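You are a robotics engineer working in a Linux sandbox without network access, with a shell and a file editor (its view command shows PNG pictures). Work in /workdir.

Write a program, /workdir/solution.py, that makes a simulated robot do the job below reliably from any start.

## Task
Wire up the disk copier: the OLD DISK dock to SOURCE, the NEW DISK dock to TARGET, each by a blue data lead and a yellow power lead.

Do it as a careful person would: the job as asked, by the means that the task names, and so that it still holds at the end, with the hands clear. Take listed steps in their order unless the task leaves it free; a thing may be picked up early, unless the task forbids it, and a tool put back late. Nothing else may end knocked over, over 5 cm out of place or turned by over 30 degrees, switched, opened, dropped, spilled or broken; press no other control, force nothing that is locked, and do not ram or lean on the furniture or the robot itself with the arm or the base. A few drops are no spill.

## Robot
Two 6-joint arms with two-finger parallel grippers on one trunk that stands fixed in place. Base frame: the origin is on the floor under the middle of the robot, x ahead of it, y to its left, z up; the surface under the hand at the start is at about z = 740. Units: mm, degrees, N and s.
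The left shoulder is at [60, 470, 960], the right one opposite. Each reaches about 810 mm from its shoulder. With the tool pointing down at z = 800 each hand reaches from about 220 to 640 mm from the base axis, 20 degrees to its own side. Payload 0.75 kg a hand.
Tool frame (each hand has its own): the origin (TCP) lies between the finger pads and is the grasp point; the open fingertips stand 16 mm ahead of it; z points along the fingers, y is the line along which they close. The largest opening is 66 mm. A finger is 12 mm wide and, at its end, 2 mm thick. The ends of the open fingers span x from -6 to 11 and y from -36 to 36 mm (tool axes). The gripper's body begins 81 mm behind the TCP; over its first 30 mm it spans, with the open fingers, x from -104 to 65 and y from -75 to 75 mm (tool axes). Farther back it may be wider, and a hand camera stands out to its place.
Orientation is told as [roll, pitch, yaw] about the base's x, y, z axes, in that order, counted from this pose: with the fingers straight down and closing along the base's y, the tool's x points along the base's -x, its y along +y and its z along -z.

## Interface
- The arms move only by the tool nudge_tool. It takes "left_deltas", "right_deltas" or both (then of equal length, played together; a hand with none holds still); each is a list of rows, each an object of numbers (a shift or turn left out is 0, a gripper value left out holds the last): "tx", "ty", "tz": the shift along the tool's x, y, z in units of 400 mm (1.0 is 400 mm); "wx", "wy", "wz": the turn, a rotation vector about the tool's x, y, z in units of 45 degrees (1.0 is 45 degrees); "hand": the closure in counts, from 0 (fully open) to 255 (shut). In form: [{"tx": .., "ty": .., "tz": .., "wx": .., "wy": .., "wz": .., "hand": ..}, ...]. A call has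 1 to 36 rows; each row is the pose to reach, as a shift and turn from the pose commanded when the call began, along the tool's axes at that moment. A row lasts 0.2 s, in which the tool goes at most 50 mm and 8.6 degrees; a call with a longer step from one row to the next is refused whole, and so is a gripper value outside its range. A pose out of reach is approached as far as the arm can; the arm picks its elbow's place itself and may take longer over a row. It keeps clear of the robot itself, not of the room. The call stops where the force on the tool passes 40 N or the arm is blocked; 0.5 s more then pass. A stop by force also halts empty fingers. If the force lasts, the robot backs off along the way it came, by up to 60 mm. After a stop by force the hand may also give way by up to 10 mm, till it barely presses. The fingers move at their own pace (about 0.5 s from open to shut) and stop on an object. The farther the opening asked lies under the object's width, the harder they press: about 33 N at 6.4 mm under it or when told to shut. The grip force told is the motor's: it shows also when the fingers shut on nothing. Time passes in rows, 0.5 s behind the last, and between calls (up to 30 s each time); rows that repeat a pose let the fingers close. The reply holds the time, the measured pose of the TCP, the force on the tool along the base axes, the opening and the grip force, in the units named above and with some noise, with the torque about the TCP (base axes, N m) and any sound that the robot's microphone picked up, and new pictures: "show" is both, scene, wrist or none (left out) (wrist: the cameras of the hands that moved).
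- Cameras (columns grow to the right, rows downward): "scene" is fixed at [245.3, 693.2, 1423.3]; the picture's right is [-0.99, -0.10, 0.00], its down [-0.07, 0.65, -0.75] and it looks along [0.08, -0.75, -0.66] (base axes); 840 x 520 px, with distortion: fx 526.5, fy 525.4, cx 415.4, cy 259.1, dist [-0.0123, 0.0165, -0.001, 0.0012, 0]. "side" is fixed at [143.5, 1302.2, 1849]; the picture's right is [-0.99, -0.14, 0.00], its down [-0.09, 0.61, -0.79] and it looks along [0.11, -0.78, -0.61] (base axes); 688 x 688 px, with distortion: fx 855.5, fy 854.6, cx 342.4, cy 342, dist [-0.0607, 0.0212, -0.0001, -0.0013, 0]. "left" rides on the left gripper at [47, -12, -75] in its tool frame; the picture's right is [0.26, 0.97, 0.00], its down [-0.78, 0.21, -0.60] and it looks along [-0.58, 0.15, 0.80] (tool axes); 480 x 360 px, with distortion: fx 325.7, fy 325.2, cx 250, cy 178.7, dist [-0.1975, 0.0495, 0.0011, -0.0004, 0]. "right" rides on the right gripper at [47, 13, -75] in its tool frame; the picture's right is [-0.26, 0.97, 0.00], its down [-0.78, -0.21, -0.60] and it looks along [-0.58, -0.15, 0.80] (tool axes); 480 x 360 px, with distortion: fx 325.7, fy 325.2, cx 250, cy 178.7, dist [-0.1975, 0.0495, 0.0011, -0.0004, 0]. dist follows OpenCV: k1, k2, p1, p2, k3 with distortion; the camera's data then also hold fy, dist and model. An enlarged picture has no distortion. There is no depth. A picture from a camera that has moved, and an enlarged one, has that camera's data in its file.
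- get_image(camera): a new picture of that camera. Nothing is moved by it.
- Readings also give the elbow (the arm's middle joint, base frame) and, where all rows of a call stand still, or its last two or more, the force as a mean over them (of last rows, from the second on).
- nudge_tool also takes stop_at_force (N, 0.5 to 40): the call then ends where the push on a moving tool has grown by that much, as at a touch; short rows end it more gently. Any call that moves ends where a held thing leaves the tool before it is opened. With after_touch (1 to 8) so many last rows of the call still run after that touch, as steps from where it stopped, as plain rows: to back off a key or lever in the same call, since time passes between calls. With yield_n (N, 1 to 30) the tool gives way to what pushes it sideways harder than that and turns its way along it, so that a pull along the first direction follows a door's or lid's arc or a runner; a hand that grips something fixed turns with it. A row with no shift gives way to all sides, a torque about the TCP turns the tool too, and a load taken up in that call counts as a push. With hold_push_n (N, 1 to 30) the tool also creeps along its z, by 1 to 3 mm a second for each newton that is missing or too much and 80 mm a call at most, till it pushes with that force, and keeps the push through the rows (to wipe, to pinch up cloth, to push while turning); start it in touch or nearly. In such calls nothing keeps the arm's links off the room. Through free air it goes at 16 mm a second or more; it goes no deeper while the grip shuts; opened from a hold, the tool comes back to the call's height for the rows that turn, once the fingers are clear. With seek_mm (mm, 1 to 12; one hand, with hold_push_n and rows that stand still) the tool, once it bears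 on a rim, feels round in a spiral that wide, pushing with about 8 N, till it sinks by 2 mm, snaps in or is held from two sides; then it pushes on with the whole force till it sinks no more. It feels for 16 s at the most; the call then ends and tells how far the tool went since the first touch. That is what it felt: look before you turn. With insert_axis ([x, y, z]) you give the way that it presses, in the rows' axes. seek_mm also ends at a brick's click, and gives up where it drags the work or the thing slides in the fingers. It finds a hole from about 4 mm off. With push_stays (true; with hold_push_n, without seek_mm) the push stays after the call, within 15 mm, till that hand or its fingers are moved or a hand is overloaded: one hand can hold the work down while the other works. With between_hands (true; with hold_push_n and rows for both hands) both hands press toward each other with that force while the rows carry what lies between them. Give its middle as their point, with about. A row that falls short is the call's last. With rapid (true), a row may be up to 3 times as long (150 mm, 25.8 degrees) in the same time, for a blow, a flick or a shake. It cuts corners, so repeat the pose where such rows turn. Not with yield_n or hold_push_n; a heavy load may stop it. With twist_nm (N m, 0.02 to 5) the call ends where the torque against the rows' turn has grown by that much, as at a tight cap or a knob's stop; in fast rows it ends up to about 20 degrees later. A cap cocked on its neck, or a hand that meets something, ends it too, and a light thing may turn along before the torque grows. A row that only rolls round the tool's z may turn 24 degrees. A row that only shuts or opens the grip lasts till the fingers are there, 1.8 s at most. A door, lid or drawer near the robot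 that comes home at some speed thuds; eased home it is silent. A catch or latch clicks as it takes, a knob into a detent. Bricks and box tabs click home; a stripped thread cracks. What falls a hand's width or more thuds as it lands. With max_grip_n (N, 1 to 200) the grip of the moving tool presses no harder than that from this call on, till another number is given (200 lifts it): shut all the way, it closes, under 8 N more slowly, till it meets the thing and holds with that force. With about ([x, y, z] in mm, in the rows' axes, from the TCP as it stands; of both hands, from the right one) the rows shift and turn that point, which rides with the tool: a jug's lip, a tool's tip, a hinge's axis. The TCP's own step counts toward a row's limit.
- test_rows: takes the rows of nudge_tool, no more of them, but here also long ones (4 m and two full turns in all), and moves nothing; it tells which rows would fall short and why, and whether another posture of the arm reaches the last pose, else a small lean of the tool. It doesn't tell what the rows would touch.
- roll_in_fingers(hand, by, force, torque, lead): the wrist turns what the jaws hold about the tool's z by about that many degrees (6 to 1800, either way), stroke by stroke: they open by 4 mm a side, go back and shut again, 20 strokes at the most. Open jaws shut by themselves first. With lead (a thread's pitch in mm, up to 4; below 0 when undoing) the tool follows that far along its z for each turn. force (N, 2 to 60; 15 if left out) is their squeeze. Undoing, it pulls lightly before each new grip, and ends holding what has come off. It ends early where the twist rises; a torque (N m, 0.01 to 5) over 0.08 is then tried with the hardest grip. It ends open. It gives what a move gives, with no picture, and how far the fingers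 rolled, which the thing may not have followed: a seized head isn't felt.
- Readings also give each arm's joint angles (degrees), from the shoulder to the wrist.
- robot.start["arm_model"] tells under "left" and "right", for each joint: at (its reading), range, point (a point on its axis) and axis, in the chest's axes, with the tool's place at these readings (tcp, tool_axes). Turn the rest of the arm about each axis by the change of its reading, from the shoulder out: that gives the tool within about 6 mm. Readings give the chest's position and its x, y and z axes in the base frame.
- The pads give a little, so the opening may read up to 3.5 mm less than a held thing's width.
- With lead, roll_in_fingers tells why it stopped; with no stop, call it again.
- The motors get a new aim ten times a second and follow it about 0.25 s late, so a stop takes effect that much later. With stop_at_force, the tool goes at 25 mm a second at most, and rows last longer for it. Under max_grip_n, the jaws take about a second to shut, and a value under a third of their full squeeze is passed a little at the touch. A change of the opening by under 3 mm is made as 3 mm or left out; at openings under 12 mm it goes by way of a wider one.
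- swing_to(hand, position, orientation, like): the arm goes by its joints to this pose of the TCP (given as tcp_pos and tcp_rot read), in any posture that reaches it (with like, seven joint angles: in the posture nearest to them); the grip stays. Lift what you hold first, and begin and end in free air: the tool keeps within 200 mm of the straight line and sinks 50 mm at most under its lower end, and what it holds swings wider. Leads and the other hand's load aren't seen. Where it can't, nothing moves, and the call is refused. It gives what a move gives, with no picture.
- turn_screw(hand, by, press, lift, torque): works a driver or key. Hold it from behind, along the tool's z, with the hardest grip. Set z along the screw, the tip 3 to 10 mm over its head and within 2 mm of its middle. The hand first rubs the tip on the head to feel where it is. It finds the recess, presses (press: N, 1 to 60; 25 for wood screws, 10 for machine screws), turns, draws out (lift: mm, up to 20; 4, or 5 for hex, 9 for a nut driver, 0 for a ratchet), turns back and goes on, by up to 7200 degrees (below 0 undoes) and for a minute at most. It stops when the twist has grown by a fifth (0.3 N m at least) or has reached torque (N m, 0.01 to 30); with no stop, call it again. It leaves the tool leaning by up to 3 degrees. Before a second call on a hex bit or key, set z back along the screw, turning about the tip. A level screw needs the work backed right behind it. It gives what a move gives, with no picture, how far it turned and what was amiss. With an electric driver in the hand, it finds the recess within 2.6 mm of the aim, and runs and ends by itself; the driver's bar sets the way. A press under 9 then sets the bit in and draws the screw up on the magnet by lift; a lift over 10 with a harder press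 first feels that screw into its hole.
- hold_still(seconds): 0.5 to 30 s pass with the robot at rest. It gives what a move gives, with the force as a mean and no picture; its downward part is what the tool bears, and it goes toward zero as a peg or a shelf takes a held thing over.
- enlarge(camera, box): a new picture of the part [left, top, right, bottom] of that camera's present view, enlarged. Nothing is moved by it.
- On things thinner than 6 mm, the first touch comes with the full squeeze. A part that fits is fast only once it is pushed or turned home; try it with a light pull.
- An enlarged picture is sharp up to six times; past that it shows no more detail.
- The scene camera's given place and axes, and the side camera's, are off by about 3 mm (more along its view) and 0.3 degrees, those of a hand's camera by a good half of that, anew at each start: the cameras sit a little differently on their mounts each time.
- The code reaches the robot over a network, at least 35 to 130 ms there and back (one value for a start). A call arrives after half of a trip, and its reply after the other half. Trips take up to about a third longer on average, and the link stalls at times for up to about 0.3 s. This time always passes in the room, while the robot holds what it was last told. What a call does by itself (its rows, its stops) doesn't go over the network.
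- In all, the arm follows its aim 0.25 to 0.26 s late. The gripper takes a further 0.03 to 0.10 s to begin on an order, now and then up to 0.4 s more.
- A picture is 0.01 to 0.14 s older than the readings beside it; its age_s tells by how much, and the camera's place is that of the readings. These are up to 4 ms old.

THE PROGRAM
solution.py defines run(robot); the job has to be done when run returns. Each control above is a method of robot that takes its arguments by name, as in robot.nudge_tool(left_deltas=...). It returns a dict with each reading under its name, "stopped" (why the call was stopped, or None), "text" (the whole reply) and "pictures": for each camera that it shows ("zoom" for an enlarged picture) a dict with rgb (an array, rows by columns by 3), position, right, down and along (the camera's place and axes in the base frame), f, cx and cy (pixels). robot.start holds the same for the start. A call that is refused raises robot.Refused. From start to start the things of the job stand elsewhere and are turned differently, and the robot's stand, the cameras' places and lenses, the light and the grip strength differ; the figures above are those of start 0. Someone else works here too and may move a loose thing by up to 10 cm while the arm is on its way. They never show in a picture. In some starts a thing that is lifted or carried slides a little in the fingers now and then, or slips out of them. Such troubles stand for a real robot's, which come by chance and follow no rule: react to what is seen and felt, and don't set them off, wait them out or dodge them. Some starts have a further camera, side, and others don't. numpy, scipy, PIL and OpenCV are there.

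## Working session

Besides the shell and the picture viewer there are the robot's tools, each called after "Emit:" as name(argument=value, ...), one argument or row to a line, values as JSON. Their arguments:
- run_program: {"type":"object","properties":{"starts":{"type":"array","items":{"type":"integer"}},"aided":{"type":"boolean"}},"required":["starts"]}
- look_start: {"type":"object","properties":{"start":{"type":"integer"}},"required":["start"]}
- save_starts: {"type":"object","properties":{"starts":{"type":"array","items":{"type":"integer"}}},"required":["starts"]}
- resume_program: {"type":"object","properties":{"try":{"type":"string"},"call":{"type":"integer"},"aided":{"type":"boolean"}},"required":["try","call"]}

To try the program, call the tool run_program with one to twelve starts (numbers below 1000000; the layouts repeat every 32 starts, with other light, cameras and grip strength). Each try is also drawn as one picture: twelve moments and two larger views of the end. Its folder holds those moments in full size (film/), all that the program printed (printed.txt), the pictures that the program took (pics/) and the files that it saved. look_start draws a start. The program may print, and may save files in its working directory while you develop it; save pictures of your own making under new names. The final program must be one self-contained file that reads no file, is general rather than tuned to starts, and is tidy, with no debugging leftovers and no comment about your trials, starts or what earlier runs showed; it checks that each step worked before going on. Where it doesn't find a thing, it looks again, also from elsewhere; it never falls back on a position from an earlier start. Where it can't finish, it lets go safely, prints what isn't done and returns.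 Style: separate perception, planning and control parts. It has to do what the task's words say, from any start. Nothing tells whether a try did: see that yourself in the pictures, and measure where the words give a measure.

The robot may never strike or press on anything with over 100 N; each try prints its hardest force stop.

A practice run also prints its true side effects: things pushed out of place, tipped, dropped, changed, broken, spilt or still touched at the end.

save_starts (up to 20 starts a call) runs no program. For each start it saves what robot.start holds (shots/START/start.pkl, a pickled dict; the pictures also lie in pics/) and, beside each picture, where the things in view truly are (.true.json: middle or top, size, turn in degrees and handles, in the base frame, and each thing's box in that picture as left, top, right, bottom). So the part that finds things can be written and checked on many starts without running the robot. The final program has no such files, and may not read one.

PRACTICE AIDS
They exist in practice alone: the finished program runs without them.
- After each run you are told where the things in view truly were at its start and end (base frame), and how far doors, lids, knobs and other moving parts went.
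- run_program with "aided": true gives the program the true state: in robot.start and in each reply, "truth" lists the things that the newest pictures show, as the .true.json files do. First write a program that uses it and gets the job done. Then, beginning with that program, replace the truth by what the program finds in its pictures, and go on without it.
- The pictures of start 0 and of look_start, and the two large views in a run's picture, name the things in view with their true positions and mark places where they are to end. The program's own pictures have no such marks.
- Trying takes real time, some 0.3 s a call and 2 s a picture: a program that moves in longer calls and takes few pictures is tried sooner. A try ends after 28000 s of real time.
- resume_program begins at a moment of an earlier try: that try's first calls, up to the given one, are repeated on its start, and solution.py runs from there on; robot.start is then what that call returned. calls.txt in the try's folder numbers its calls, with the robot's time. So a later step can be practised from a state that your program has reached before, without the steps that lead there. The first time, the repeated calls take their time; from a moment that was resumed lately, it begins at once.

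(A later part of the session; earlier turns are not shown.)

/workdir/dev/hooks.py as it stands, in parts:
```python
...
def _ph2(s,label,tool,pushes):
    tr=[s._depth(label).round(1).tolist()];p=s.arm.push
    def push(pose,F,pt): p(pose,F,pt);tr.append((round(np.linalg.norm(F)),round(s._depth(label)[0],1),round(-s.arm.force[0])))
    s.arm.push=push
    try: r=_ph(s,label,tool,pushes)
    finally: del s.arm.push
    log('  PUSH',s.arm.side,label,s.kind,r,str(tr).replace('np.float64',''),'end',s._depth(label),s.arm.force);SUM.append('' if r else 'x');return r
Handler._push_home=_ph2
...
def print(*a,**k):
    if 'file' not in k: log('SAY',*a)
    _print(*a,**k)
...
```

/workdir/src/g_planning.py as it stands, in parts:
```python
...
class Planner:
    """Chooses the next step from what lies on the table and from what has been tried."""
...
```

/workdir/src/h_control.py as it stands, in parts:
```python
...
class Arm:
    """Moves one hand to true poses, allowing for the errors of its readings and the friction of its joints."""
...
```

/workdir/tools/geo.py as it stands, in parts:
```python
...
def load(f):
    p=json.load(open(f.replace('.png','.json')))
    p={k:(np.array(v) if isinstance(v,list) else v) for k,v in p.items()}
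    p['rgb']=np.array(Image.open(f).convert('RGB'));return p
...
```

View /workdir/v.png

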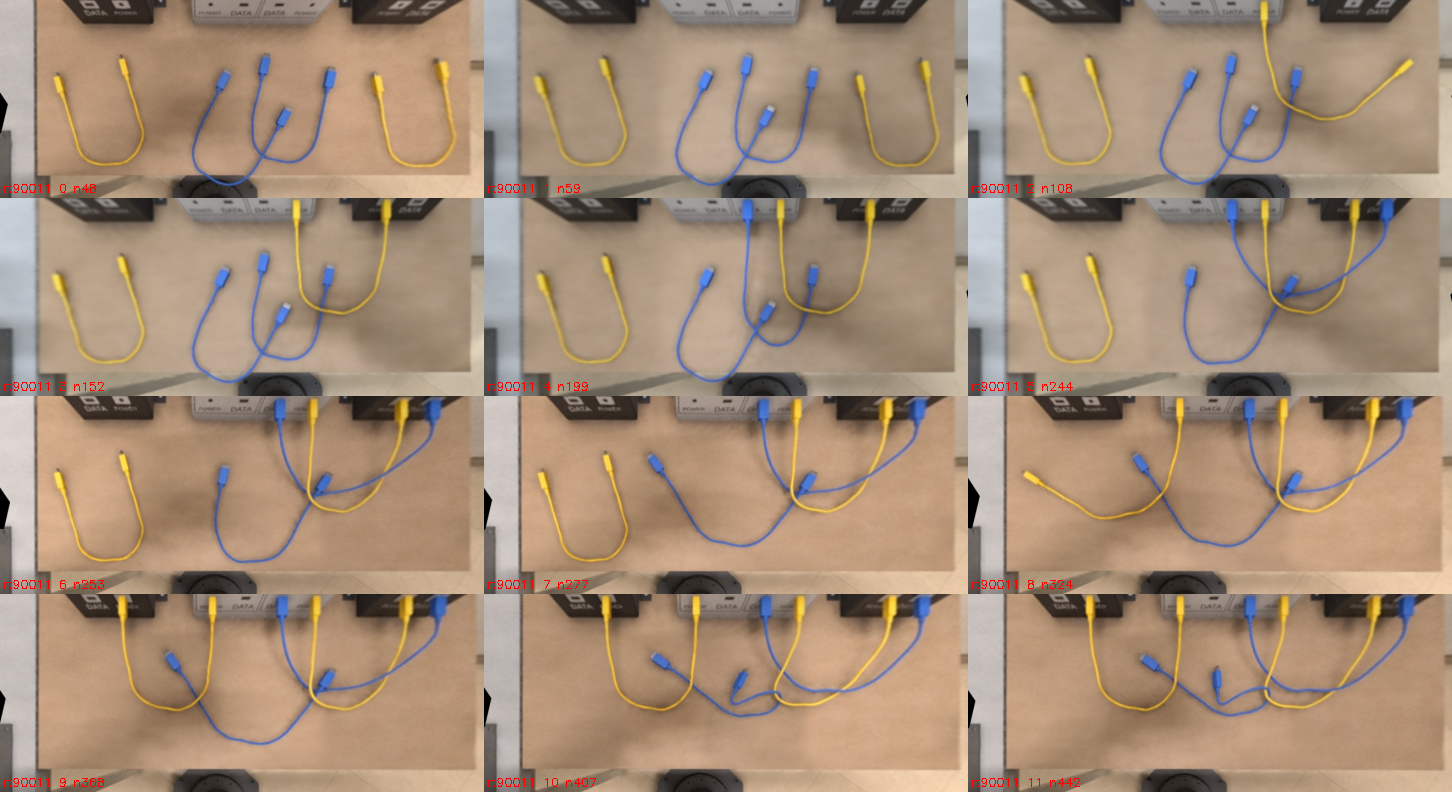

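```bash
cd /workdir && grep -n -B6 -A8 "out of reach" runs/030_start60022/log.txt | sed 's/array//g; s/np.float64//g' | cut -c1-260 | head -50; echo ======; grep -l "out of reach" runs/0{25,26,27,28,30}_*/log.txt; echo; grep -h "out of reach" runs/0{25,26,27,28,30}_*/log.txt | cut -c1-200
```

```text
79-241 MAP left {'data': False, 'power': False} 64 []
80-241 STEP None
81-253 MAP left {'data': False, 'power': False} 0 []
82-253 STEP None
83-263 MAP right {'data': np.False_, 'power': np.False_} 186 [('d', 440, -149, 5, 1.3), ('d', 424, -29, 10, 1.3), ('p', 386, -199, 15, 1.3), ('p', 374, 251, 45, 1.29), ('p', 423, -314, 15, 1.29)]
84-263 STEP (0.0, 'power', ([375., 252., 746.]), 0, 'left', 'OLD DISK', None, '', ([ 2.7,  0. , 13.8]), (26.0), 29.0, 0.0)
85:266   ! ['left hand out of reach, approached as far as the arm can: row 8 (row 8: joint 6 at its end (1 is at the shoulder); short by 2.0 mm and 3.0 degrees)']
86-269   loose 1.0 [-3.26 -1.98  0.02] [-0.03 -1.14 -3.29]
87-271   rehearsed [-1.3   0.65 -1.11] trim [ 0.47 -1.38 -3.87 -1.54 -3.14  9.12] q [ 50.  29. 116. -38.  44. 123.]
88-273   short [-1.87  2.17  4.87]
89-274   grip 9.9 33.2 [ 1.7 -2.7  0.5]
90-275   PICKED (0.0, 'power', ([371., 250., 746.]), 0, 'left', 'OLD DISK', None, '', ([ 2.7,  0. , 13.8]), (26.0), 29.0, 0.0)
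91-276   held 1.0 [ 0.78  0.27 17.98] [ 0.1 25.9  0.6]
92-278   held 1.0 [ 0.91  0.29 17.9 ] [ 0.1 25.5  0.4]
93-281   obs {'old dock': 28} [-1.49 -2.35  1.04  1.16 -1.2  -0.69]
94-282   held 1.0 [ 0.75  0.36 18.03] [ 0.  25.   0.3]
95-283 SAY Trying again: the hand is held back
96:294   ! ['left hand out of reach, approached as far as the arm can: row 8 (row 8: joint 5 at its end (1 is at the shoulder); short by 8.0 mm and 2.0 degrees)']
97-301 MAP left {'data': np.False_, 'power': np.False_} 0 [('d', 422, -29, 5, 1.3), ('d', 439, -148, 5, 1.3), ('p', 358, 253, 25, 1.3), ('p', 385, -198, 15, 1.25), ('p', 420, -313, 15, 1.12)]
98-302 STEP (0.0, 'power', ([359., 253., 746.]), 0, 'left', 'OLD DISK', None, '', ([ 2.7,  0. , 13.8]), (26.0), 29.0, 0.0)
99-306   loose 0.92 None None
100-310   SEARCH 0.82 [-2.58 -1.47  4.11] [-16.85   0.76  -1.83]
101-313   rehearsed [ 0.86  1.2  -0.86] trim [ 3.16 -1.29  6.51 -0.24 -0.75  0.16] q [ 47.  20. 134. -71.  21. 141.]
102-314   short [-0.81 -1.37  0.42]
103-315   grip 9.8 32.9 [-1.6  1.6  1.2]
104-316   PICKED (0.0, 'power', ([356., 252., 750.]), -17, 'left', 'OLD DISK', None, '', ([ 2.7,  0. , 13.8]), (26.0), 29.0, 0.0)
======
runs/026_start68/log.txt
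runs/030_start120004/log.txt
runs/030_start60022/log.txt
runs/030_start80024/log.txt

403   ! ['right hand out of reach, approached as far as the arm can: row 28 (row 28: joint 6 at its end (1 is at the shoulder); short by 8.0 mm and 5.0 degrees)']
586   ! ["right hand out of reach, approached as far as the arm can: row 2 (row 2: the arm can't take that pose from this posture; short by 5.0 mm and 1.0 degrees)"]
591   ! ['right hand out of reach, approached as far as the arm can: row 8 (row 8: joint 5 at its end (1 is at the shoulder); short by 23.0 mm and 6.0 degrees)']
1154   ! ['right hand out of reach, approached as far as the arm can: row 1 (row 1: joint 6 at its end (1 is at the shoulder); short by 2.0 mm and 7.0 degrees)']
1185   ! ['right hand out of reach, approached as far as the arm can: row 34 (row 34: joint 6 at its end (1 is at the shoulder); short by 2.0 mm and 4.0 degrees)']
1212   ! ['right hand out of reach, approached as far as the arm can: row 34 (row 34: joint 6 at its end (1 is at the shoulder); short by 1.0 mm and 3.0 degrees)']
627   ! ['left hand out of reach, approached as far as the arm can: row 1 (row 1: the arm is stretched; short by 5.0 mm and 0.0 degrees)']
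266   ! ['left hand out of reach, approached as far as the arm can: row 8 (row 8: joint 6 at its end (1 is at the shoulder); short by 2.0 mm and 3.0 degrees)']
294   ! ['left hand out of reach, approached as far as the arm can: row 8 (row 8: joint 5 at its end (1 is at the shoulder); short by 8.0 mm and 2.0 degrees)']
201   ! ["right hand out of reach, approached as far as the arm can: row 1 (row 1: the arm would meet the robot's body; short by 19.0 mm and 0.0 degrees)"]
202   ! ["right hand out of reach, approached as far as the arm can: row 1 (row 1: the arm would meet the robot's body; short by 33.0 mm and 0.0 degrees)"]
```

```bash
cd /workdir && grep -n -B5 -A1 "stopped in row" runs/030_start110015/log.txt | sed 's/array//g; s/np.float64//g' | cut -c1-230 | head -60; cat src/a_geometry.py | sed -n 75,146p
```

```text
107-280   obs {'copier': 130, 'old dock': 21} [ 1.15 19.84 -2.79  4.42  1.3   0.65]
108-281   gap 0.99 power -0.27
109-290 MAP left {'data': np.False_, 'power': np.False_} 248 [('d', 409, 153, 10, 1.3), ('d', 431, 36, 10, 1.29), ('p', 478, 347, 45, 1.3)]
110-290 STEP (1.06, 'power', ([478., 348., 746.]), 0, 'left', 'OLD DISK', (([370., 218., 746.]), 0), '', ([ 0.8,  0. , 15.8]), (0.0), 29.0, 0.32)
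111-294   loose 0.87 [ -4.41 -10.81  -1.94] [-1.43 -1.31 -1.28]
112:295   ! ['stopped in row 12 (left hand): the force on the tool passed its limit at 48 N (the readings are from after the stop); the commanded pose is now the measured one']
113:295 SAY Trying again: stopped in row 12 (left hand): the force on the tool passed its limit at 48 N (the readings are from after the stop); the commanded pose is now the measured one
114-308 MAP left {'data': np.False_, 'power': np.False_} 240 [('d', 409, 153, 10, 1.29), ('d', 430, 36, 10, 1.29), ('p', 478, 346, 45, 1.3)]
115-308 STEP (1.06, 'power', ([478., 347., 746.]), 0, 'left', 'OLD DISK', (([370., 218., 746.]), 0), '', ([ 0.8,  0. , 15.8]), (0.0), 29.0, 0.32)
116-312   loose 0.89 [-4.56 -9.84 -2.22] [-0.82 -1.17 -1.49]
117:313   ! ['stopped in row 12 (left hand): the force on the tool passed its limit at 51 N (the readings are from after the stop); the commanded pose is now the measured one']
118:313 SAY Trying again: stopped in row 12 (left hand): the force on the tool passed its limit at 51 N (the readings are from after the stop); the commanded pose is now the measured one
119-326 MAP left {'data': np.False_, 'power': np.False_} 245 [('d', 409, 152, 10, 1.3), ('d', 430, 36, 10, 1.29), ('p', 479, 347, 45, 1.3)]
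120-326 STEP (1.06, 'power', ([479., 348., 746.]), 0, 'left', 'OLD DISK', (([370., 218., 746.]), 0), '', ([ 0.8,  0. , 15.8]), (0.0), 29.0, 0.32)
121-330   loose 0.84 [ -5.09 -10.92  -2.  ] [-1.32 -1.45 -1.24]
122:331   ! ['stopped in row 11 (left hand): the force on the tool passed its limit at 54 N (the readings are from after the stop); the commanded pose is now the measured one']
123:331 SAY Trying again: stopped in row 11 (left hand): the force on the tool passed its limit at 54 N (the readings are from after the stop); the commanded pose is now the measured one
124-344 MAP left {'data': np.False_, 'power': np.False_} 226 [('d', 409, 152, 10, 1.3), ('d', 430, 36, 10, 1.29), ('p', 478, 346, 45, 1.3)]

    def moved(self, twist):
        """Shifted by twist[:3] and turned by twist[3:] about its own origin, along the outer axes."""
        return Pose(turn(twist[3:]) @ self.R, self.p + twist[:3])

    def shifted(self, shift):
        return Pose(self.R, self.p + shift)

    def twist_to(self, other):
        return np.r_[other.p - self.p, turn_vector(other.R @ self.R.T)]


def tool_pose(position, lean=0.0, yaw=0.0):
    """A tool whose fingers lean forward from straight down, heading along yaw."""
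    return Pose(turn(EZ * yaw) @ turn(-EY * lean) @ TOOL_DOWN, position)


def carried_twist(origin, point):
    """Maps a twist about origin to the same motion told as a twist about point."""
    matrix = np.eye(6)
    matrix[:3, 3:] = -cross_matrix(point - origin)
    return matrix


class Kinematics:
    """One arm's chain of six joints, in the base frame."""

    def __init__(self, start, side):
        model = start["arm_model"][side]
        chest = Pose(squared_up(np.transpose(start["chest axes"])), start["chest position"])
        self.used = [i for i, axis in enumerate(model["axis"]) if np.linalg.norm(axis) > 0.5]
        self.zero = np.radians(model["at"])[self.used]
        self.limits = np.radians(model["range"])[self.used]
        self.points = chest(model["point"])[self.used]
        self.axes = np.array([unit(chest.R @ model["axis"][i]) for i in self.used])
        self.tool = chest @ Pose(squared_up(np.transpose(model["tool_axes"])), model["tcp"])

    def forward(self, joints):
        """The tool's pose and the Jacobian."""
        frame, points, axes = Pose(), [], []
        for point, axis, angle in zip(self.points, self.axes, joints - self.zero):
            points.append(frame(point))
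            axes.append(frame.R @ axis)
            R = turn(axis * angle)
            frame = frame @ Pose(R, point - R @ point)
        tool = frame @ self.tool
        return tool, np.r_[np.cross(axes, tool.p - points).T, np.transpose(axes)]

    def within_range(self, joints, margin):
        return np.clip(joints, self.limits[:, 0] + margin, self.limits[:, 1] - margin)

    def inverse(self, pose, joints):
        """The joint angles for a pose, in the posture of the given ones."""
        weights = np.array([1, 1, 1, 200, 200, 200])
        for _ in range(40):
            tool, jacobian = self.forward(joints)
            A = jacobian * weights[:, None]
            step = np.linalg.solve(A.T @ A + np.eye(6), A.T @ (tool.twist_to(pose) * weights))
            joints = joints + step * min(1.0, 0.3 / (np.abs(step).max() + 1e-12))
            if np.abs(step).max() < 1e-6:
                break
        return joints

    def fit(self, pose, degrees):
        """The joint angles that best agree with both the rounded pose and the rounded angles."""
        joints = np.radians(degrees)[self.used]
        tool, jacobian = self.forward(joints)
        weights = np.array([1, 1, 1, 1 / DEG, 1 / DEG, 1 / DEG])
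        A = jacobian * weights[:, None]
        return joints + np.linalg.solve(A.T @ A + np.eye(6) / DEG ** 2, A.T @ (tool.twist_to(pose) * weights))
```

```bash
cd /workdir; tail -n +23 /tmp/bash_jobs.1000/404da1ba156f/stdout | cut -c1-160; diff -rq src bak/src029; sed -n 195,206p <(grep -n "" runs/030_start80024/log.txt) >/dev/null; grep -n -B8 -A6 "robot's body" runs/030_start80024/log.txt | sed 's/array//g; s/np.float64//g' | cut -c1-220 | head -40
```

```text
030_start90011 29 3.5 data 470 -28 cy -11 SOURCE CORD [('data', -12)] []
67-177   PUSH right TARGET power True [[1.3, 0.8, 0.7], (4, (3.1), 7), (9, (4.5), 13), (14, (6.2), 16), (18, (9.9), 22), (20, (9.9), 24)] end [9.91 0.49 0.71] [-24.3  -4.6   1.9]
68-183   obs {'copier': 108, 'new dock': 69} [-2.78  2.34  0.44  1.03  1.2   0.12]
69-184   gap 1.0 power -0.51
70-193 MAP right {'data': np.False_, 'power': np.False_} 29 [('d', 361, 190, -20, 1.3), ('d', 314, 78, -20, 1.3), ('p', 390, -262, -35, 1.3), ('p', 389, 284, -15, 1.17), ('p', 428, 398, -20, 1.04)]
71-193 STEP (2.01, 'power', ([ 391., -262.,  746.]), 0, 'right', 'NEW DISK', (([ 318., -206.,  746.]), -40), 'CORD', ([-113.8,    2. ,   41.6]), (15.0), 24.0, 0.61)
72-195   rehearsed [ 0.05 -0.06 -1.52] trim [-0.05  0.06  1.52 -0.12  0.1   0.1 ] q [ 58.  27. 115. -24.  43. 118.]
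73-197   short [-0.07  1.2   2.46]
74-198   grip 2.5 32.8 [ 1.2  0.6 -0.4]
75:201   ! ["right hand out of reach, approached as far as the arm can: row 1 (row 1: the arm would meet the robot's body; short by 19.0 mm and 0.0 degrees)"]
76-201   DRAGGED (2.01, 'power', ([ 391., -262.,  746.]), 0, 'right', 'NEW DISK', (([ 318., -206.,  746.]), -40), 'CORD', ([-113.8,    2. ,   41.6]), (15.0), 24.0, 0.61)
77:202   ! ["right hand out of reach, approached as far as the arm can: row 1 (row 1: the arm would meet the robot's body; short by 33.0 mm and 0.0 degrees)"]
78-210 MAP right {'data': np.False_, 'power': np.False_} 338 [('d', 314, 77, -25, 1.3), ('d', 362, 189, -25, 1.28), ('p', 320, -202, -40, 1.3)]
79-211 STEP (0.75, 'power', ([ 321., -202.,  746.]), 0, 'right', 'NEW DISK', None, '', ([ 0.6,  0. , 15.4]), (31.0), 18.0, 0.75)
80-215   loose 1.0 [ 1.24 -0.97 -0.17] [-0.87 -0.96  2.02]
81-218   rehearsed [-0.07 -1.08 -0.85] trim [ 3.32  5.11  6.85  0.85 -0.6  -0.24] q [ 64.  31. 113. -43.  51. 134.]
82-219 SAY Trying again: something is in the fingers' way
83-232 MAP right {'data': np.False_, 'power': np.False_} 13 [('d', 314, 77, -20, 1.3), ('d', 361, 189, -20, 1.3), ('p', 318, -203, -45, 1.3), ('p', 388, 282, -20, 1.17), ('p', 428, 393, -25, 1.02)]
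```

```bash
cd /workdir && cat > /tmp/e.py <<'EOF'
import pickle,numpy as np
np.set_printoptions(precision=1,suppress=True,linewidth=200)
C=pickle.load(open('runs/030_start110015/calls.pkl','rb'))
for i in range(290,299):
    n,k,o=C[i];print(i,n,len(k.get('left_deltas',k.get('right_deltas',[]))),o['left_tcp_pos'],o['left_tcp_rot'],o['left_joint angles'],o['left_ft_force'])
C=pickle.load(open('runs/030_start60022/calls.pkl','rb'))
for i in list(range(263,270))+list(range(292,297)):
    n,k,o=C[i];print(i,n,len(k.get('left_deltas',k.get('right_deltas',[]))),o['left_tcp_pos'],o['left_tcp_rot'],o['left_joint angles'])
print(C[0][2]['arm_model']['left']['range'])
EOF
python /tmp/e.py; ls runs/029_start30003 runs/029_start80024; tail -12 runs/029_start30003/printed.txt | cut -c1-200; cat runs/029_start80024/printed.txt | cut -c1-250
```

```text
runs/029_start30003:
calls.txt
film
film.png
pics
printed.txt
solution.py

runs/029_start80024:
calls.txt
film
film.png
pics
printed.txt
solution.py
Trying again: the hand is held back
Trying again: the hand is held back
Trying again: the hand is held back
Trying again: the hand is held back
Trying again: the hand is held back
Trying again: the hand is held back
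Trying again: the hand is held back
Trying again: the hand is held back
Trying again: the hand is held back
Trying again: the hand is held back
Trying again: the hand is held back
Not done: data lead between OLD DISK and SOURCE
Trying again: stopped in row 34 (left hand): the force on the tool passed its limit at 45 N (the readings are from after the stop); the commanded pose is now the measured one
Looking again: stopped in row 1 (right hand): the arm was blocked (hand on the robot's body); the commanded pose is now the measured one
All four leads are plugged in.Traceback (most recent call last):
  File "/tmp/e.py", line 5, in <module>
    n,k,o=C[i];print(i,n,len(k.get('left_deltas',k.get('right_deltas',[]))),o['left_tcp_pos'],o['left_tcp_rot'],o['left_joint angles'],o['left_ft_force'])
                                                                            ~^^^^^^^^^^^^^^^^
KeyError: 'left_tcp_pos'
```

```bash
cd /workdir && cat > /tmp/e.py <<'EOF'
import pickle,numpy as np
def show(run,rng,s='left'):
    C=pickle.load(open(f'runs/{run}/calls.pkl','rb'))
    for i in rng:
        n,k,o=C[i];print(i,n,len(k.get('left_deltas',k.get('right_deltas',[]))),*(o.get(s+x,'') for x in('_tcp_pos','_tcp_rot','_joint angles')))
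    return C
show('030_start110015',range(290,298))
C=show('030_start60022',list(range(263,270))+list(range(292,297)))
print(C[0][2]['arm_model']['left']['range'])
EOF
python /tmp/e.py; head -3 runs/029_start30003/calls.txt | cut -c1-250; wc -l runs/029_start30003/calls.txt runs/029_start80024/calls.txt; grep -n -i -E "stopped|blocked|reach" runs/029_start80024/calls.txt | cut -c1-250 | head; grep -n -i -E "stopped|blocked|reach" runs/029_start30003/calls.txt | cut -c1-250 | head -5
```

```text
290 get_image 0   
291 nudge_tool 20 [533.6, 384.6, 833.9] [3.0, -34.4, -134.6] [-0.2, 49.4, 0.0, 62.4, 25.9, 91.6, -138.7]
292 nudge_tool 3 [510.2, 359.5, 787.4] [2.4, -34.4, -134.1] [2.6, 49.7, 0.0, 71.8, 27.0, 82.0, -140.3]
293 hold_still 0 [510.8, 359.4, 787.6] [2.7, -34.2, -134.3] [2.6, 49.6, 0.0, 71.9, 27.1, 81.8, -140.4]
294 enlarge 0   
295 nudge_tool 30 [475.9, 344.5, 806.1] [-16.0, 0.4, -80.2] [14.0, 38.1, 0.0, 84.4, 6.3, 72.5, -68.9]
296 nudge_tool 2 [475.5, 344.7, 806.3] [-16.1, 0.5, -80.2] [14.0, 38.1, 0.0, 84.4, 6.3, 72.6, -68.8]
297 nudge_tool 2 [475.6, 344.6, 806.4] [-16.1, 0.5, -80.2] [14.0, 38.1, 0.0, 84.4, 6.3, 72.6, -68.8]
263 get_image 0   
264 nudge_tool 10 [294.5, 398.4, 1018.3] [3.4, -0.5, 172.5] [14.2, -20.9, 0.0, 119.3, 3.5, 81.6, -173.8]
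265 nudge_tool 36 [333.7, 242.9, 871.4] [-3.6, -17.6, 53.4] [49.6, 10.6, 0.0, 116.9, -22.1, 55.1, 115.6]
266 nudge_tool 9 [340.2, 221.7, 851.1] [-20.0, -10.5, 107.2] [53.2, 17.3, 0.0, 112.7, -27.2, 56.0, 175.1]
267 nudge_tool 11 [357.4, 240.8, 802.5] [4.0, -22.5, 35.0] [49.5, 23.6, 0.0, 114.8, -31.2, 48.1, 107.7]
268 hold_still 0 [357.1, 241.2, 802.0] [4.1, -22.5, 34.9] [49.5, 23.6, 0.0, 114.9, -31.2, 48.0, 107.6]
269 enlarge 0   
292 nudge_tool 2 [321.9, 276.8, 871.1] [1.7, -13.5, -25.9] [39.3, -1.1, 0.0, 131.9, -7.9, 36.7, 19.5]
293 nudge_tool 2 [319.1, 280.8, 941.0] [0.4, -10.7, -35.8] [36.5, -8.8, 0.0, 124.2, -0.7, 54.0, 1.0]
294 nudge_tool 8 [296.5, 142.9, 1037.2] [21.0, 23.1, -4.0] [53.0, 31.2, 0.0, 54.4, 2.9, 125.1, 45.6]
295 get_image 0   
296 nudge_tool 4 [290.6, 111.5, 1030.0] [-2.4, 23.9, -11.4] [49.6, 25.1, 0.0, 63.8, 17.4, 108.2, 41.6]
[[-175.0, 175.0], [-104.0, 70.0], [0.0, 0.0], [2.0, 178.0], [-175.0, 175.0], [-105.0, 126.0], [-175.0, 175.0]]
1 2.2 s nudge_tool
2 3.6 s nudge_tool
3 4.9 s hold_still
 1942 runs/029_start30003/calls.txt
  541 runs/029_start80024/calls.txt
 2483 total
```

```bash
cd /workdir && cat > /tmp/e.py <<'EOF'
import pickle,numpy as np
C=pickle.load(open('runs/030_start60022/calls.pkl','rb'))
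for i in range(228,267):
    n,k,o=C[i]
    if n in('get_image','enlarge'): continue
    s='left' if 'left_deltas' in k or k.get('hand')=='left' else 'right' if 'right_deltas' in k else 'left'
    print(i,n,s,len(k.get(s+'_deltas',[])),*(o.get(s+x,'') for x in('_tcp_pos','_tcp_rot','_joint angles')),[l[:150] for l in o['text'].split('\n') if not l.startswith(('left_','right_','chest','clock','stops so'))])
EOF
python /tmp/e.py; sed -n 68,80p runs/030_start60022/log.txt | sed 's/array//g; s/np.float64//g' | cut -c1-200
```

```text
229 nudge_tool right 8 [295.2, -395.0, 1018.5] [3.6, 1.3, -1.6] [14.6, -20.5, 0.0, 118.9, 3.9, 81.8, 15.6] ["right joints allow a turn about the tool's z of: [160.0, -190.0]"]
230 nudge_tool left 36 [342.3, 212.9, 1007.5] [-20.1, -21.1, -164.7] [39.9, 24.2, 0.0, 70.8, 5.1, 113.3, -127.8] ["left joints allow a turn about the tool's z of: [40.0, -300.0]"]
231 nudge_tool left 7 [347.1, 191.3, 1007.1] [-1.6, -29.4, 143.6] [43.3, 29.2, 0.0, 63.1, 2.0, 117.1, -173.2] ["left joints allow a turn about the tool's z of: [0.0, -340.0]"]
233 nudge_tool left 36 [347.4, 162.8, 1000.6] [-4.1, -19.9, -166.0] [40.5, 22.6, 0.0, 72.4, 13.7, 100.0, -125.6] ["left joints allow a turn about the tool's z of: [40.0, -300.0]"]
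234 nudge_tool left 7 [346.4, 159.5, 1001.7] [14.8, -16.1, 144.5] [39.8, 22.5, 0.0, 72.7, 16.2, 99.3, -173.0] ["left joints allow a turn about the tool's z of: [0.0, -340.0]"]
236 nudge_tool left 36 [348.9, 123.5, 1007.3] [28.8, -18.8, 173.0] [35.9, 17.1, 0.0, 83.6, 34.3, 81.9, -152.1] ["left joints allow a turn about the tool's z of: [20.0, -320.0]"]
237 nudge_tool left 3 [348.1, 121.9, 1009.2] [34.6, -8.3, 154.8] [35.5, 17.1, 0.0, 83.9, 35.9, 81.9, -173.3] ["left joints allow a turn about the tool's z of: [0.0, -340.0]"]
239 nudge_tool left 36 [350.8, 94.4, 1030.7] [53.1, -18.9, 170.3] [32.2, 15.0, 0.0, 92.5, 58.2, 73.0, -166.7] ["left joints allow a turn about the tool's z of: [0.0, -340.0]"]
240 nudge_tool left 1 [350.7, 94.2, 1031.8] [54.5, -13.9, 166.3] [32.2, 15.0, 0.0, 92.5, 58.5, 73.1, -173.1] ["left joints allow a turn about the tool's z of: [0.0, -340.0]"]
242 nudge_tool left 36 [269.4, 99.6, 993.0] [-22.1, -31.8, -168.8] [53.0, 38.1, 0.0, 53.6, 19.0, 121.8, -117.0] ["left joints allow a turn about the tool's z of: [50.0, -290.0]"]
243 nudge_tool left 8 [260.3, 99.0, 981.5] [6.9, -30.1, 125.7] [57.6, 34.5, 0.0, 59.4, 9.5, 115.4, -173.1] ["left joints allow a turn about the tool's z of: [0.0, -340.0]"]
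245 nudge_tool left 36 [259.8, 74.1, 980.2] [-3.0, -19.9, -172.3] [55.9, 25.2, 0.0, 72.2, 16.4, 94.3, -117.4] ["left joints allow a turn about the tool's z of: [50.0, -290.0]"]
246 nudge_tool left 8 [256.9, 70.0, 981.6] [18.0, -12.8, 130.5] [55.3, 24.7, 0.0, 73.2, 19.2, 92.8, -173.0] ["left joints allow a turn about the tool's z of: [0.0, -340.0]"]
248 nudge_tool left 36 [261.8, 37.3, 986.3] [23.9, -22.3, -177.6] [52.5, 17.9, 0.0, 86.1, 33.2, 70.6, -130.1] ["left joints allow a turn about the tool's z of: [40.0, -300.0]"]
249 nudge_tool left 6 [258.5, 31.9, 990.6] [35.1, -2.2, 145.1] [52.2, 17.9, 0.0, 86.3, 36.4, 70.2, -173.0] ["left joints allow a turn about the tool's z of: [0.0, -340.0]"]
251 nudge_tool left 36 [263.8, 3.2, 1009.7] [53.6, -15.2, 167.4] [49.6, 15.2, 0.0, 96.2, 61.5, 56.9, -165.9] ["left joints allow a turn about the tool's z of: [10.0, -340.0]"]
252 nudge_tool left 1 [262.5, 2.7, 1010.7] [55.1, -9.5, 162.8] [49.6, 15.2, 0.0, 96.3, 62.1, 57.1, -173.6] ["left joints allow a turn about the tool's z of: [0.0, -340.0]"]
254 nudge_tool left 36 [294.2, 390.0, 1019.7] [3.9, -2.0, 178.8] [15.5, -20.0, 0.0, 118.3, 4.3, 82.6, -166.4] ["left joints allow a turn about the tool's z of: [0.0, -340.0]"]
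255 nudge_tool left 1 [295.1, 396.8, 1018.7] [3.5, -0.4, 172.5] [14.4, -20.8, 0.0, 119.1, 3.5, 81.7, -173.6] ["left joints allow a turn about the tool's z of: [0.0, -350.0]"]
256 nudge_tool right 7 [297.1, -132.2, 1038.9] [-21.7, 20.9, -8.0] [52.1, 32.3, 0.0, 52.0, 7.2, 124.8, 58.5] ["right joints allow a turn about the tool's z of: [110.0, -230.0]"]
258 nudge_tool right 4 [298.8, -103.7, 1028.3] [2.1, 22.2, -0.2] [48.8, 24.1, 0.0, 65.3, 18.6, 103.4, 51.7] ["right joints allow a turn about the tool's z of: [120.0, -220.0]"]
260 nudge_tool right 4 [299.9, -65.5, 1032.6] [29.5, 19.6, 8.6] [45.3, 17.3, 0.0, 78.9, 35.2, 81.5, 37.2] ["right joints allow a turn about the tool's z of: [130.0, -210.0]"]
262 nudge_tool right 4 [302.7, -37.1, 1052.7] [54.1, 13.9, 14.8] [42.3, 13.9, 0.0, 89.7, 57.7, 68.0, 15.4] ["right joints allow a turn about the tool's z of: [160.0, -190.0]"]
264 nudge_tool right 10 [294.3, -400.6, 1021.7] [3.5, 1.3, -1.9] [13.4, -21.0, 0.0, 118.7, 3.8, 82.7, 14.9] ["right joints allow a turn about the tool's z of: [160.0, -190.0]"]
265 nudge_tool left 36 [333.7, 242.9, 871.4] [-3.6, -17.6, 53.4] [49.6, 10.6, 0.0, 116.9, -22.1, 55.1, 115.6] ["left joints allow a turn about the tool's z of: [290.0, -60.0]"]
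266 nudge_tool left 9 [340.2, 221.7, 851.1] [-20.0, -10.5, 107.2] [53.2, 17.3, 0.0, 112.7, -27.2, 56.0, 175.1] ['left hand out of reach, approached as far as the arm can: row 8 (row 8: joint 6 at its end (1 is at the shoulder); short by 2.0 mm and 3.0 degrees)', "left joints allow a turn about the tool's z of: [350.0, 0.0]"]
191 MAP left {'data': np.False_, 'power': np.False_} 0 [('d', 439, -149, 5, 1.3), ('d', 422, -29, 5, 1.3), ('p', 425, 298, 40, 1.3), ('p', 385, -199, 15, 1.26), ('p', 421, -314, 15, 1.15)]
191 STEP (1.34, 'power', ([425., 298., 746.]), 0, 'left', 'OLD DISK', (([353., 251., 746.]), 0), '', ([ 0.7,  0. , 12.3]), (0.0), 23.0, 0.58)
195   loose 0.93 [-0.71 -2.79  0.19] [-1.19  0.46 -1.32]
197   rehearsed [-1.71 -0.48  0.22] trim [ 4.45  3.05  0.89  0.59 -0.45  0.06] q [  22.   31.  105.    9.   47. -125.]
198   short [-0.62 -0.13  0.24]
199   grip 9.8 33.3 [-1.1 -0.3  5.4]
200   PICKED (1.34, 'power', ([425., 295., 746.]), -1, 'left', 'OLD DISK', (([353., 251., 746.]), 0), '', ([ 0.7,  0. , 12.3]), (0.0), 23.0, 0.58)
218 MAP left {'data': False, 'power': False} 54 []
218 STEP None
228 MAP right {'data': np.False_, 'power': np.False_} 60 [('d', 422, -29, 10, 1.3), ('d', 439, -149, 10, 1.3), ('p', 422, -314, 15, 1.3), ('p', 386, -199, 15, 1.3), ('p', 373, 250, 45, 1.26)]
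228 STEP (0.0, 'power', ([374., 250., 746.]), 0, 'left', 'OLD DISK', None, '', ([ 2.7,  0. , 13.8]), (26.0), 29.0, 0.0)
241 MAP left {'data': False, 'power': False} 64 []
241 STEP None
```

```bash
cd /workdir
cat > /tmp/e.py <<'EOF'
import sys
for run in ('029_start80024','029_start30003'):
    L=[l.split() for l in open(f'runs/{run}/calls.txt')];t=[0]+[float(l[1]) for l in L]
    print(run,[(i+1,round(t[i+1]-t[i],1)) for i,l in enumerate(L) if l[3]=='nudge_tool' and t[i+1]-t[i]>6.5][:30],[i+1 for i,l in enumerate(L) if l[3]=='swing_to'][:10])
EOF
python /tmp/e.py; cat src/d_world.py | sed -n 1,75p; grep -n "def wrapped" -A3 src/a_geometry.py
```

```text
029_start80024 [(49, 12.2), (94, 13.2), (103, 7.4), (105, 7.3), (118, 11.2), (165, 11.6), (214, 12.3), (223, 12.2), (271, 11.0), (318, 12.7), (366, 12.4), (434, 10.9), (443, 12.4), (460, 11.8), (505, 10.5)] [386]
029_start30003 [(49, 11.2), (93, 10.7), (135, 10.9), (179, 11.4), (185, 7.7), (197, 12.5), (205, 7.2), (250, 10.6), (287, 10.8), (324, 10.4), (342, 11.2), (379, 10.5), (415, 10.5), (451, 10.7), (487, 11.3), (523, 11.1), (541, 10.6), (577, 11.0), (613, 11.2), (651, 10.7), (687, 10.5), (723, 10.6), (759, 10.2), (777, 11.2), (813, 10.6), (832, 11.3), (868, 11.4), (904, 11.1), (924, 10.8), (961, 10.8)] [224]
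# ======================================================================================
# Perception: where the hands and the boxes truly are
# ======================================================================================

class World:
    """A Kalman filter over the errors of both arms' readings and the boxes' places, fed by the printed faces.

    An arm's error is the sum of fixed offsets (of its joints, its tool and its stand) and of a local
    part that is forgotten as the arm moves on.
    """

    ARM_SPREAD = np.r_[[1.5 * DEG] * 6, [2.5] * 3, [1.0 * DEG] * 3, 1, 1, 2, [0.2 * DEG] * 3,
                       [0.3] * 3, [0.12 * DEG] * 3]
    BOX_SPREAD = np.array([80, 80, 3 * DEG])
    LOCAL_RANGE = 0.6
    MIDDLE = np.array([450.0, 0.0, 790.0])

    def __init__(self, kinematics):
        self.kinematics = kinematics
        size = len(self.ARM_SPREAD)
        self.part = {side: np.arange(size) + i * size for i, side in enumerate(kinematics)}
        self.part.update({name: np.arange(3) + 2 * size + 3 * i for i, name in enumerate(FACES)})
        self.state = np.zeros(2 * size + 3 * len(FACES))
        self.covariance = np.diag(np.r_[self.ARM_SPREAD, self.ARM_SPREAD, np.tile(self.BOX_SPREAD, len(FACES))] ** 2)
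        self.last_joints = {side: model.zero for side, model in kinematics.items()}
        self.found, self.doubted = set(), set(FACES)

    def _kept(self, side, joints):
        """How much of the local error found at the last picture still holds at these joint angles."""
        change = (joints - self.last_joints[side]) * [1.5, 1.5, 1.5, 0.4, 1, 0.4]
        return np.exp(-0.5 * np.sum(change ** 2) / self.LOCAL_RANGE ** 2)

    def _basis(self, side, joints):
        tool, jacobian = self.kinematics[side].forward(joints)
        return np.hstack([jacobian, np.kron(np.eye(2), tool.R), carried_twist(self.MIDDLE, tool.p),
                          np.eye(6) * self._kept(side, joints)])

    def error(self, side, joints):
        """The twist from the tool's read pose to its true one."""
        return self._basis(side, joints) @ self.state[self.part[side]]

    def tool(self, view):
        return view.read_tool.moved(self.error(view.side, view.joints))

    def camera(self, view):
        return self.tool(view) @ view.mount

    def shot(self, view):
        return view, self.camera(view)

    def face(self, name):
        x, y, yaw = self.state[self.part[name]]
        return Pose(turn(EZ * yaw) @ FACE_AXES, [x, y, TABLE_Z])

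    @property
    def front(self):
        """How far ahead the nearest face stands."""
        return min(self.face(name).p[0] for name in self.found)

    def socket(self, label, kind):
        """The mouth of a socket, with x pointing into it and z up."""
        name = face_with(label)
        return self.face(name) @ Pose(FACE_AXES.T, [FACES[name].sockets[label, kind], SOCKET_HEIGHT, 0])

    def seat(self, label, kind):
        """The pose of a plug that is home in a socket."""
        return self.socket(label, kind) @ PLUGS[kind].seat

    def forget_doubted(self):
        """Drops what is known of the boxes that weren't seen where they should be, so that they are sought anew."""
        for name in self.doubted:
            part = self.part[name]
            self.covariance[part, :] = self.covariance[:, part] = 0
            self.covariance[part, part] = self.BOX_SPREAD ** 2
            self.found.discard(name)
49:def wrapped(angle):
50-    return (angle + np.pi) % (2 * np.pi) - np.pi
51-
52-
```

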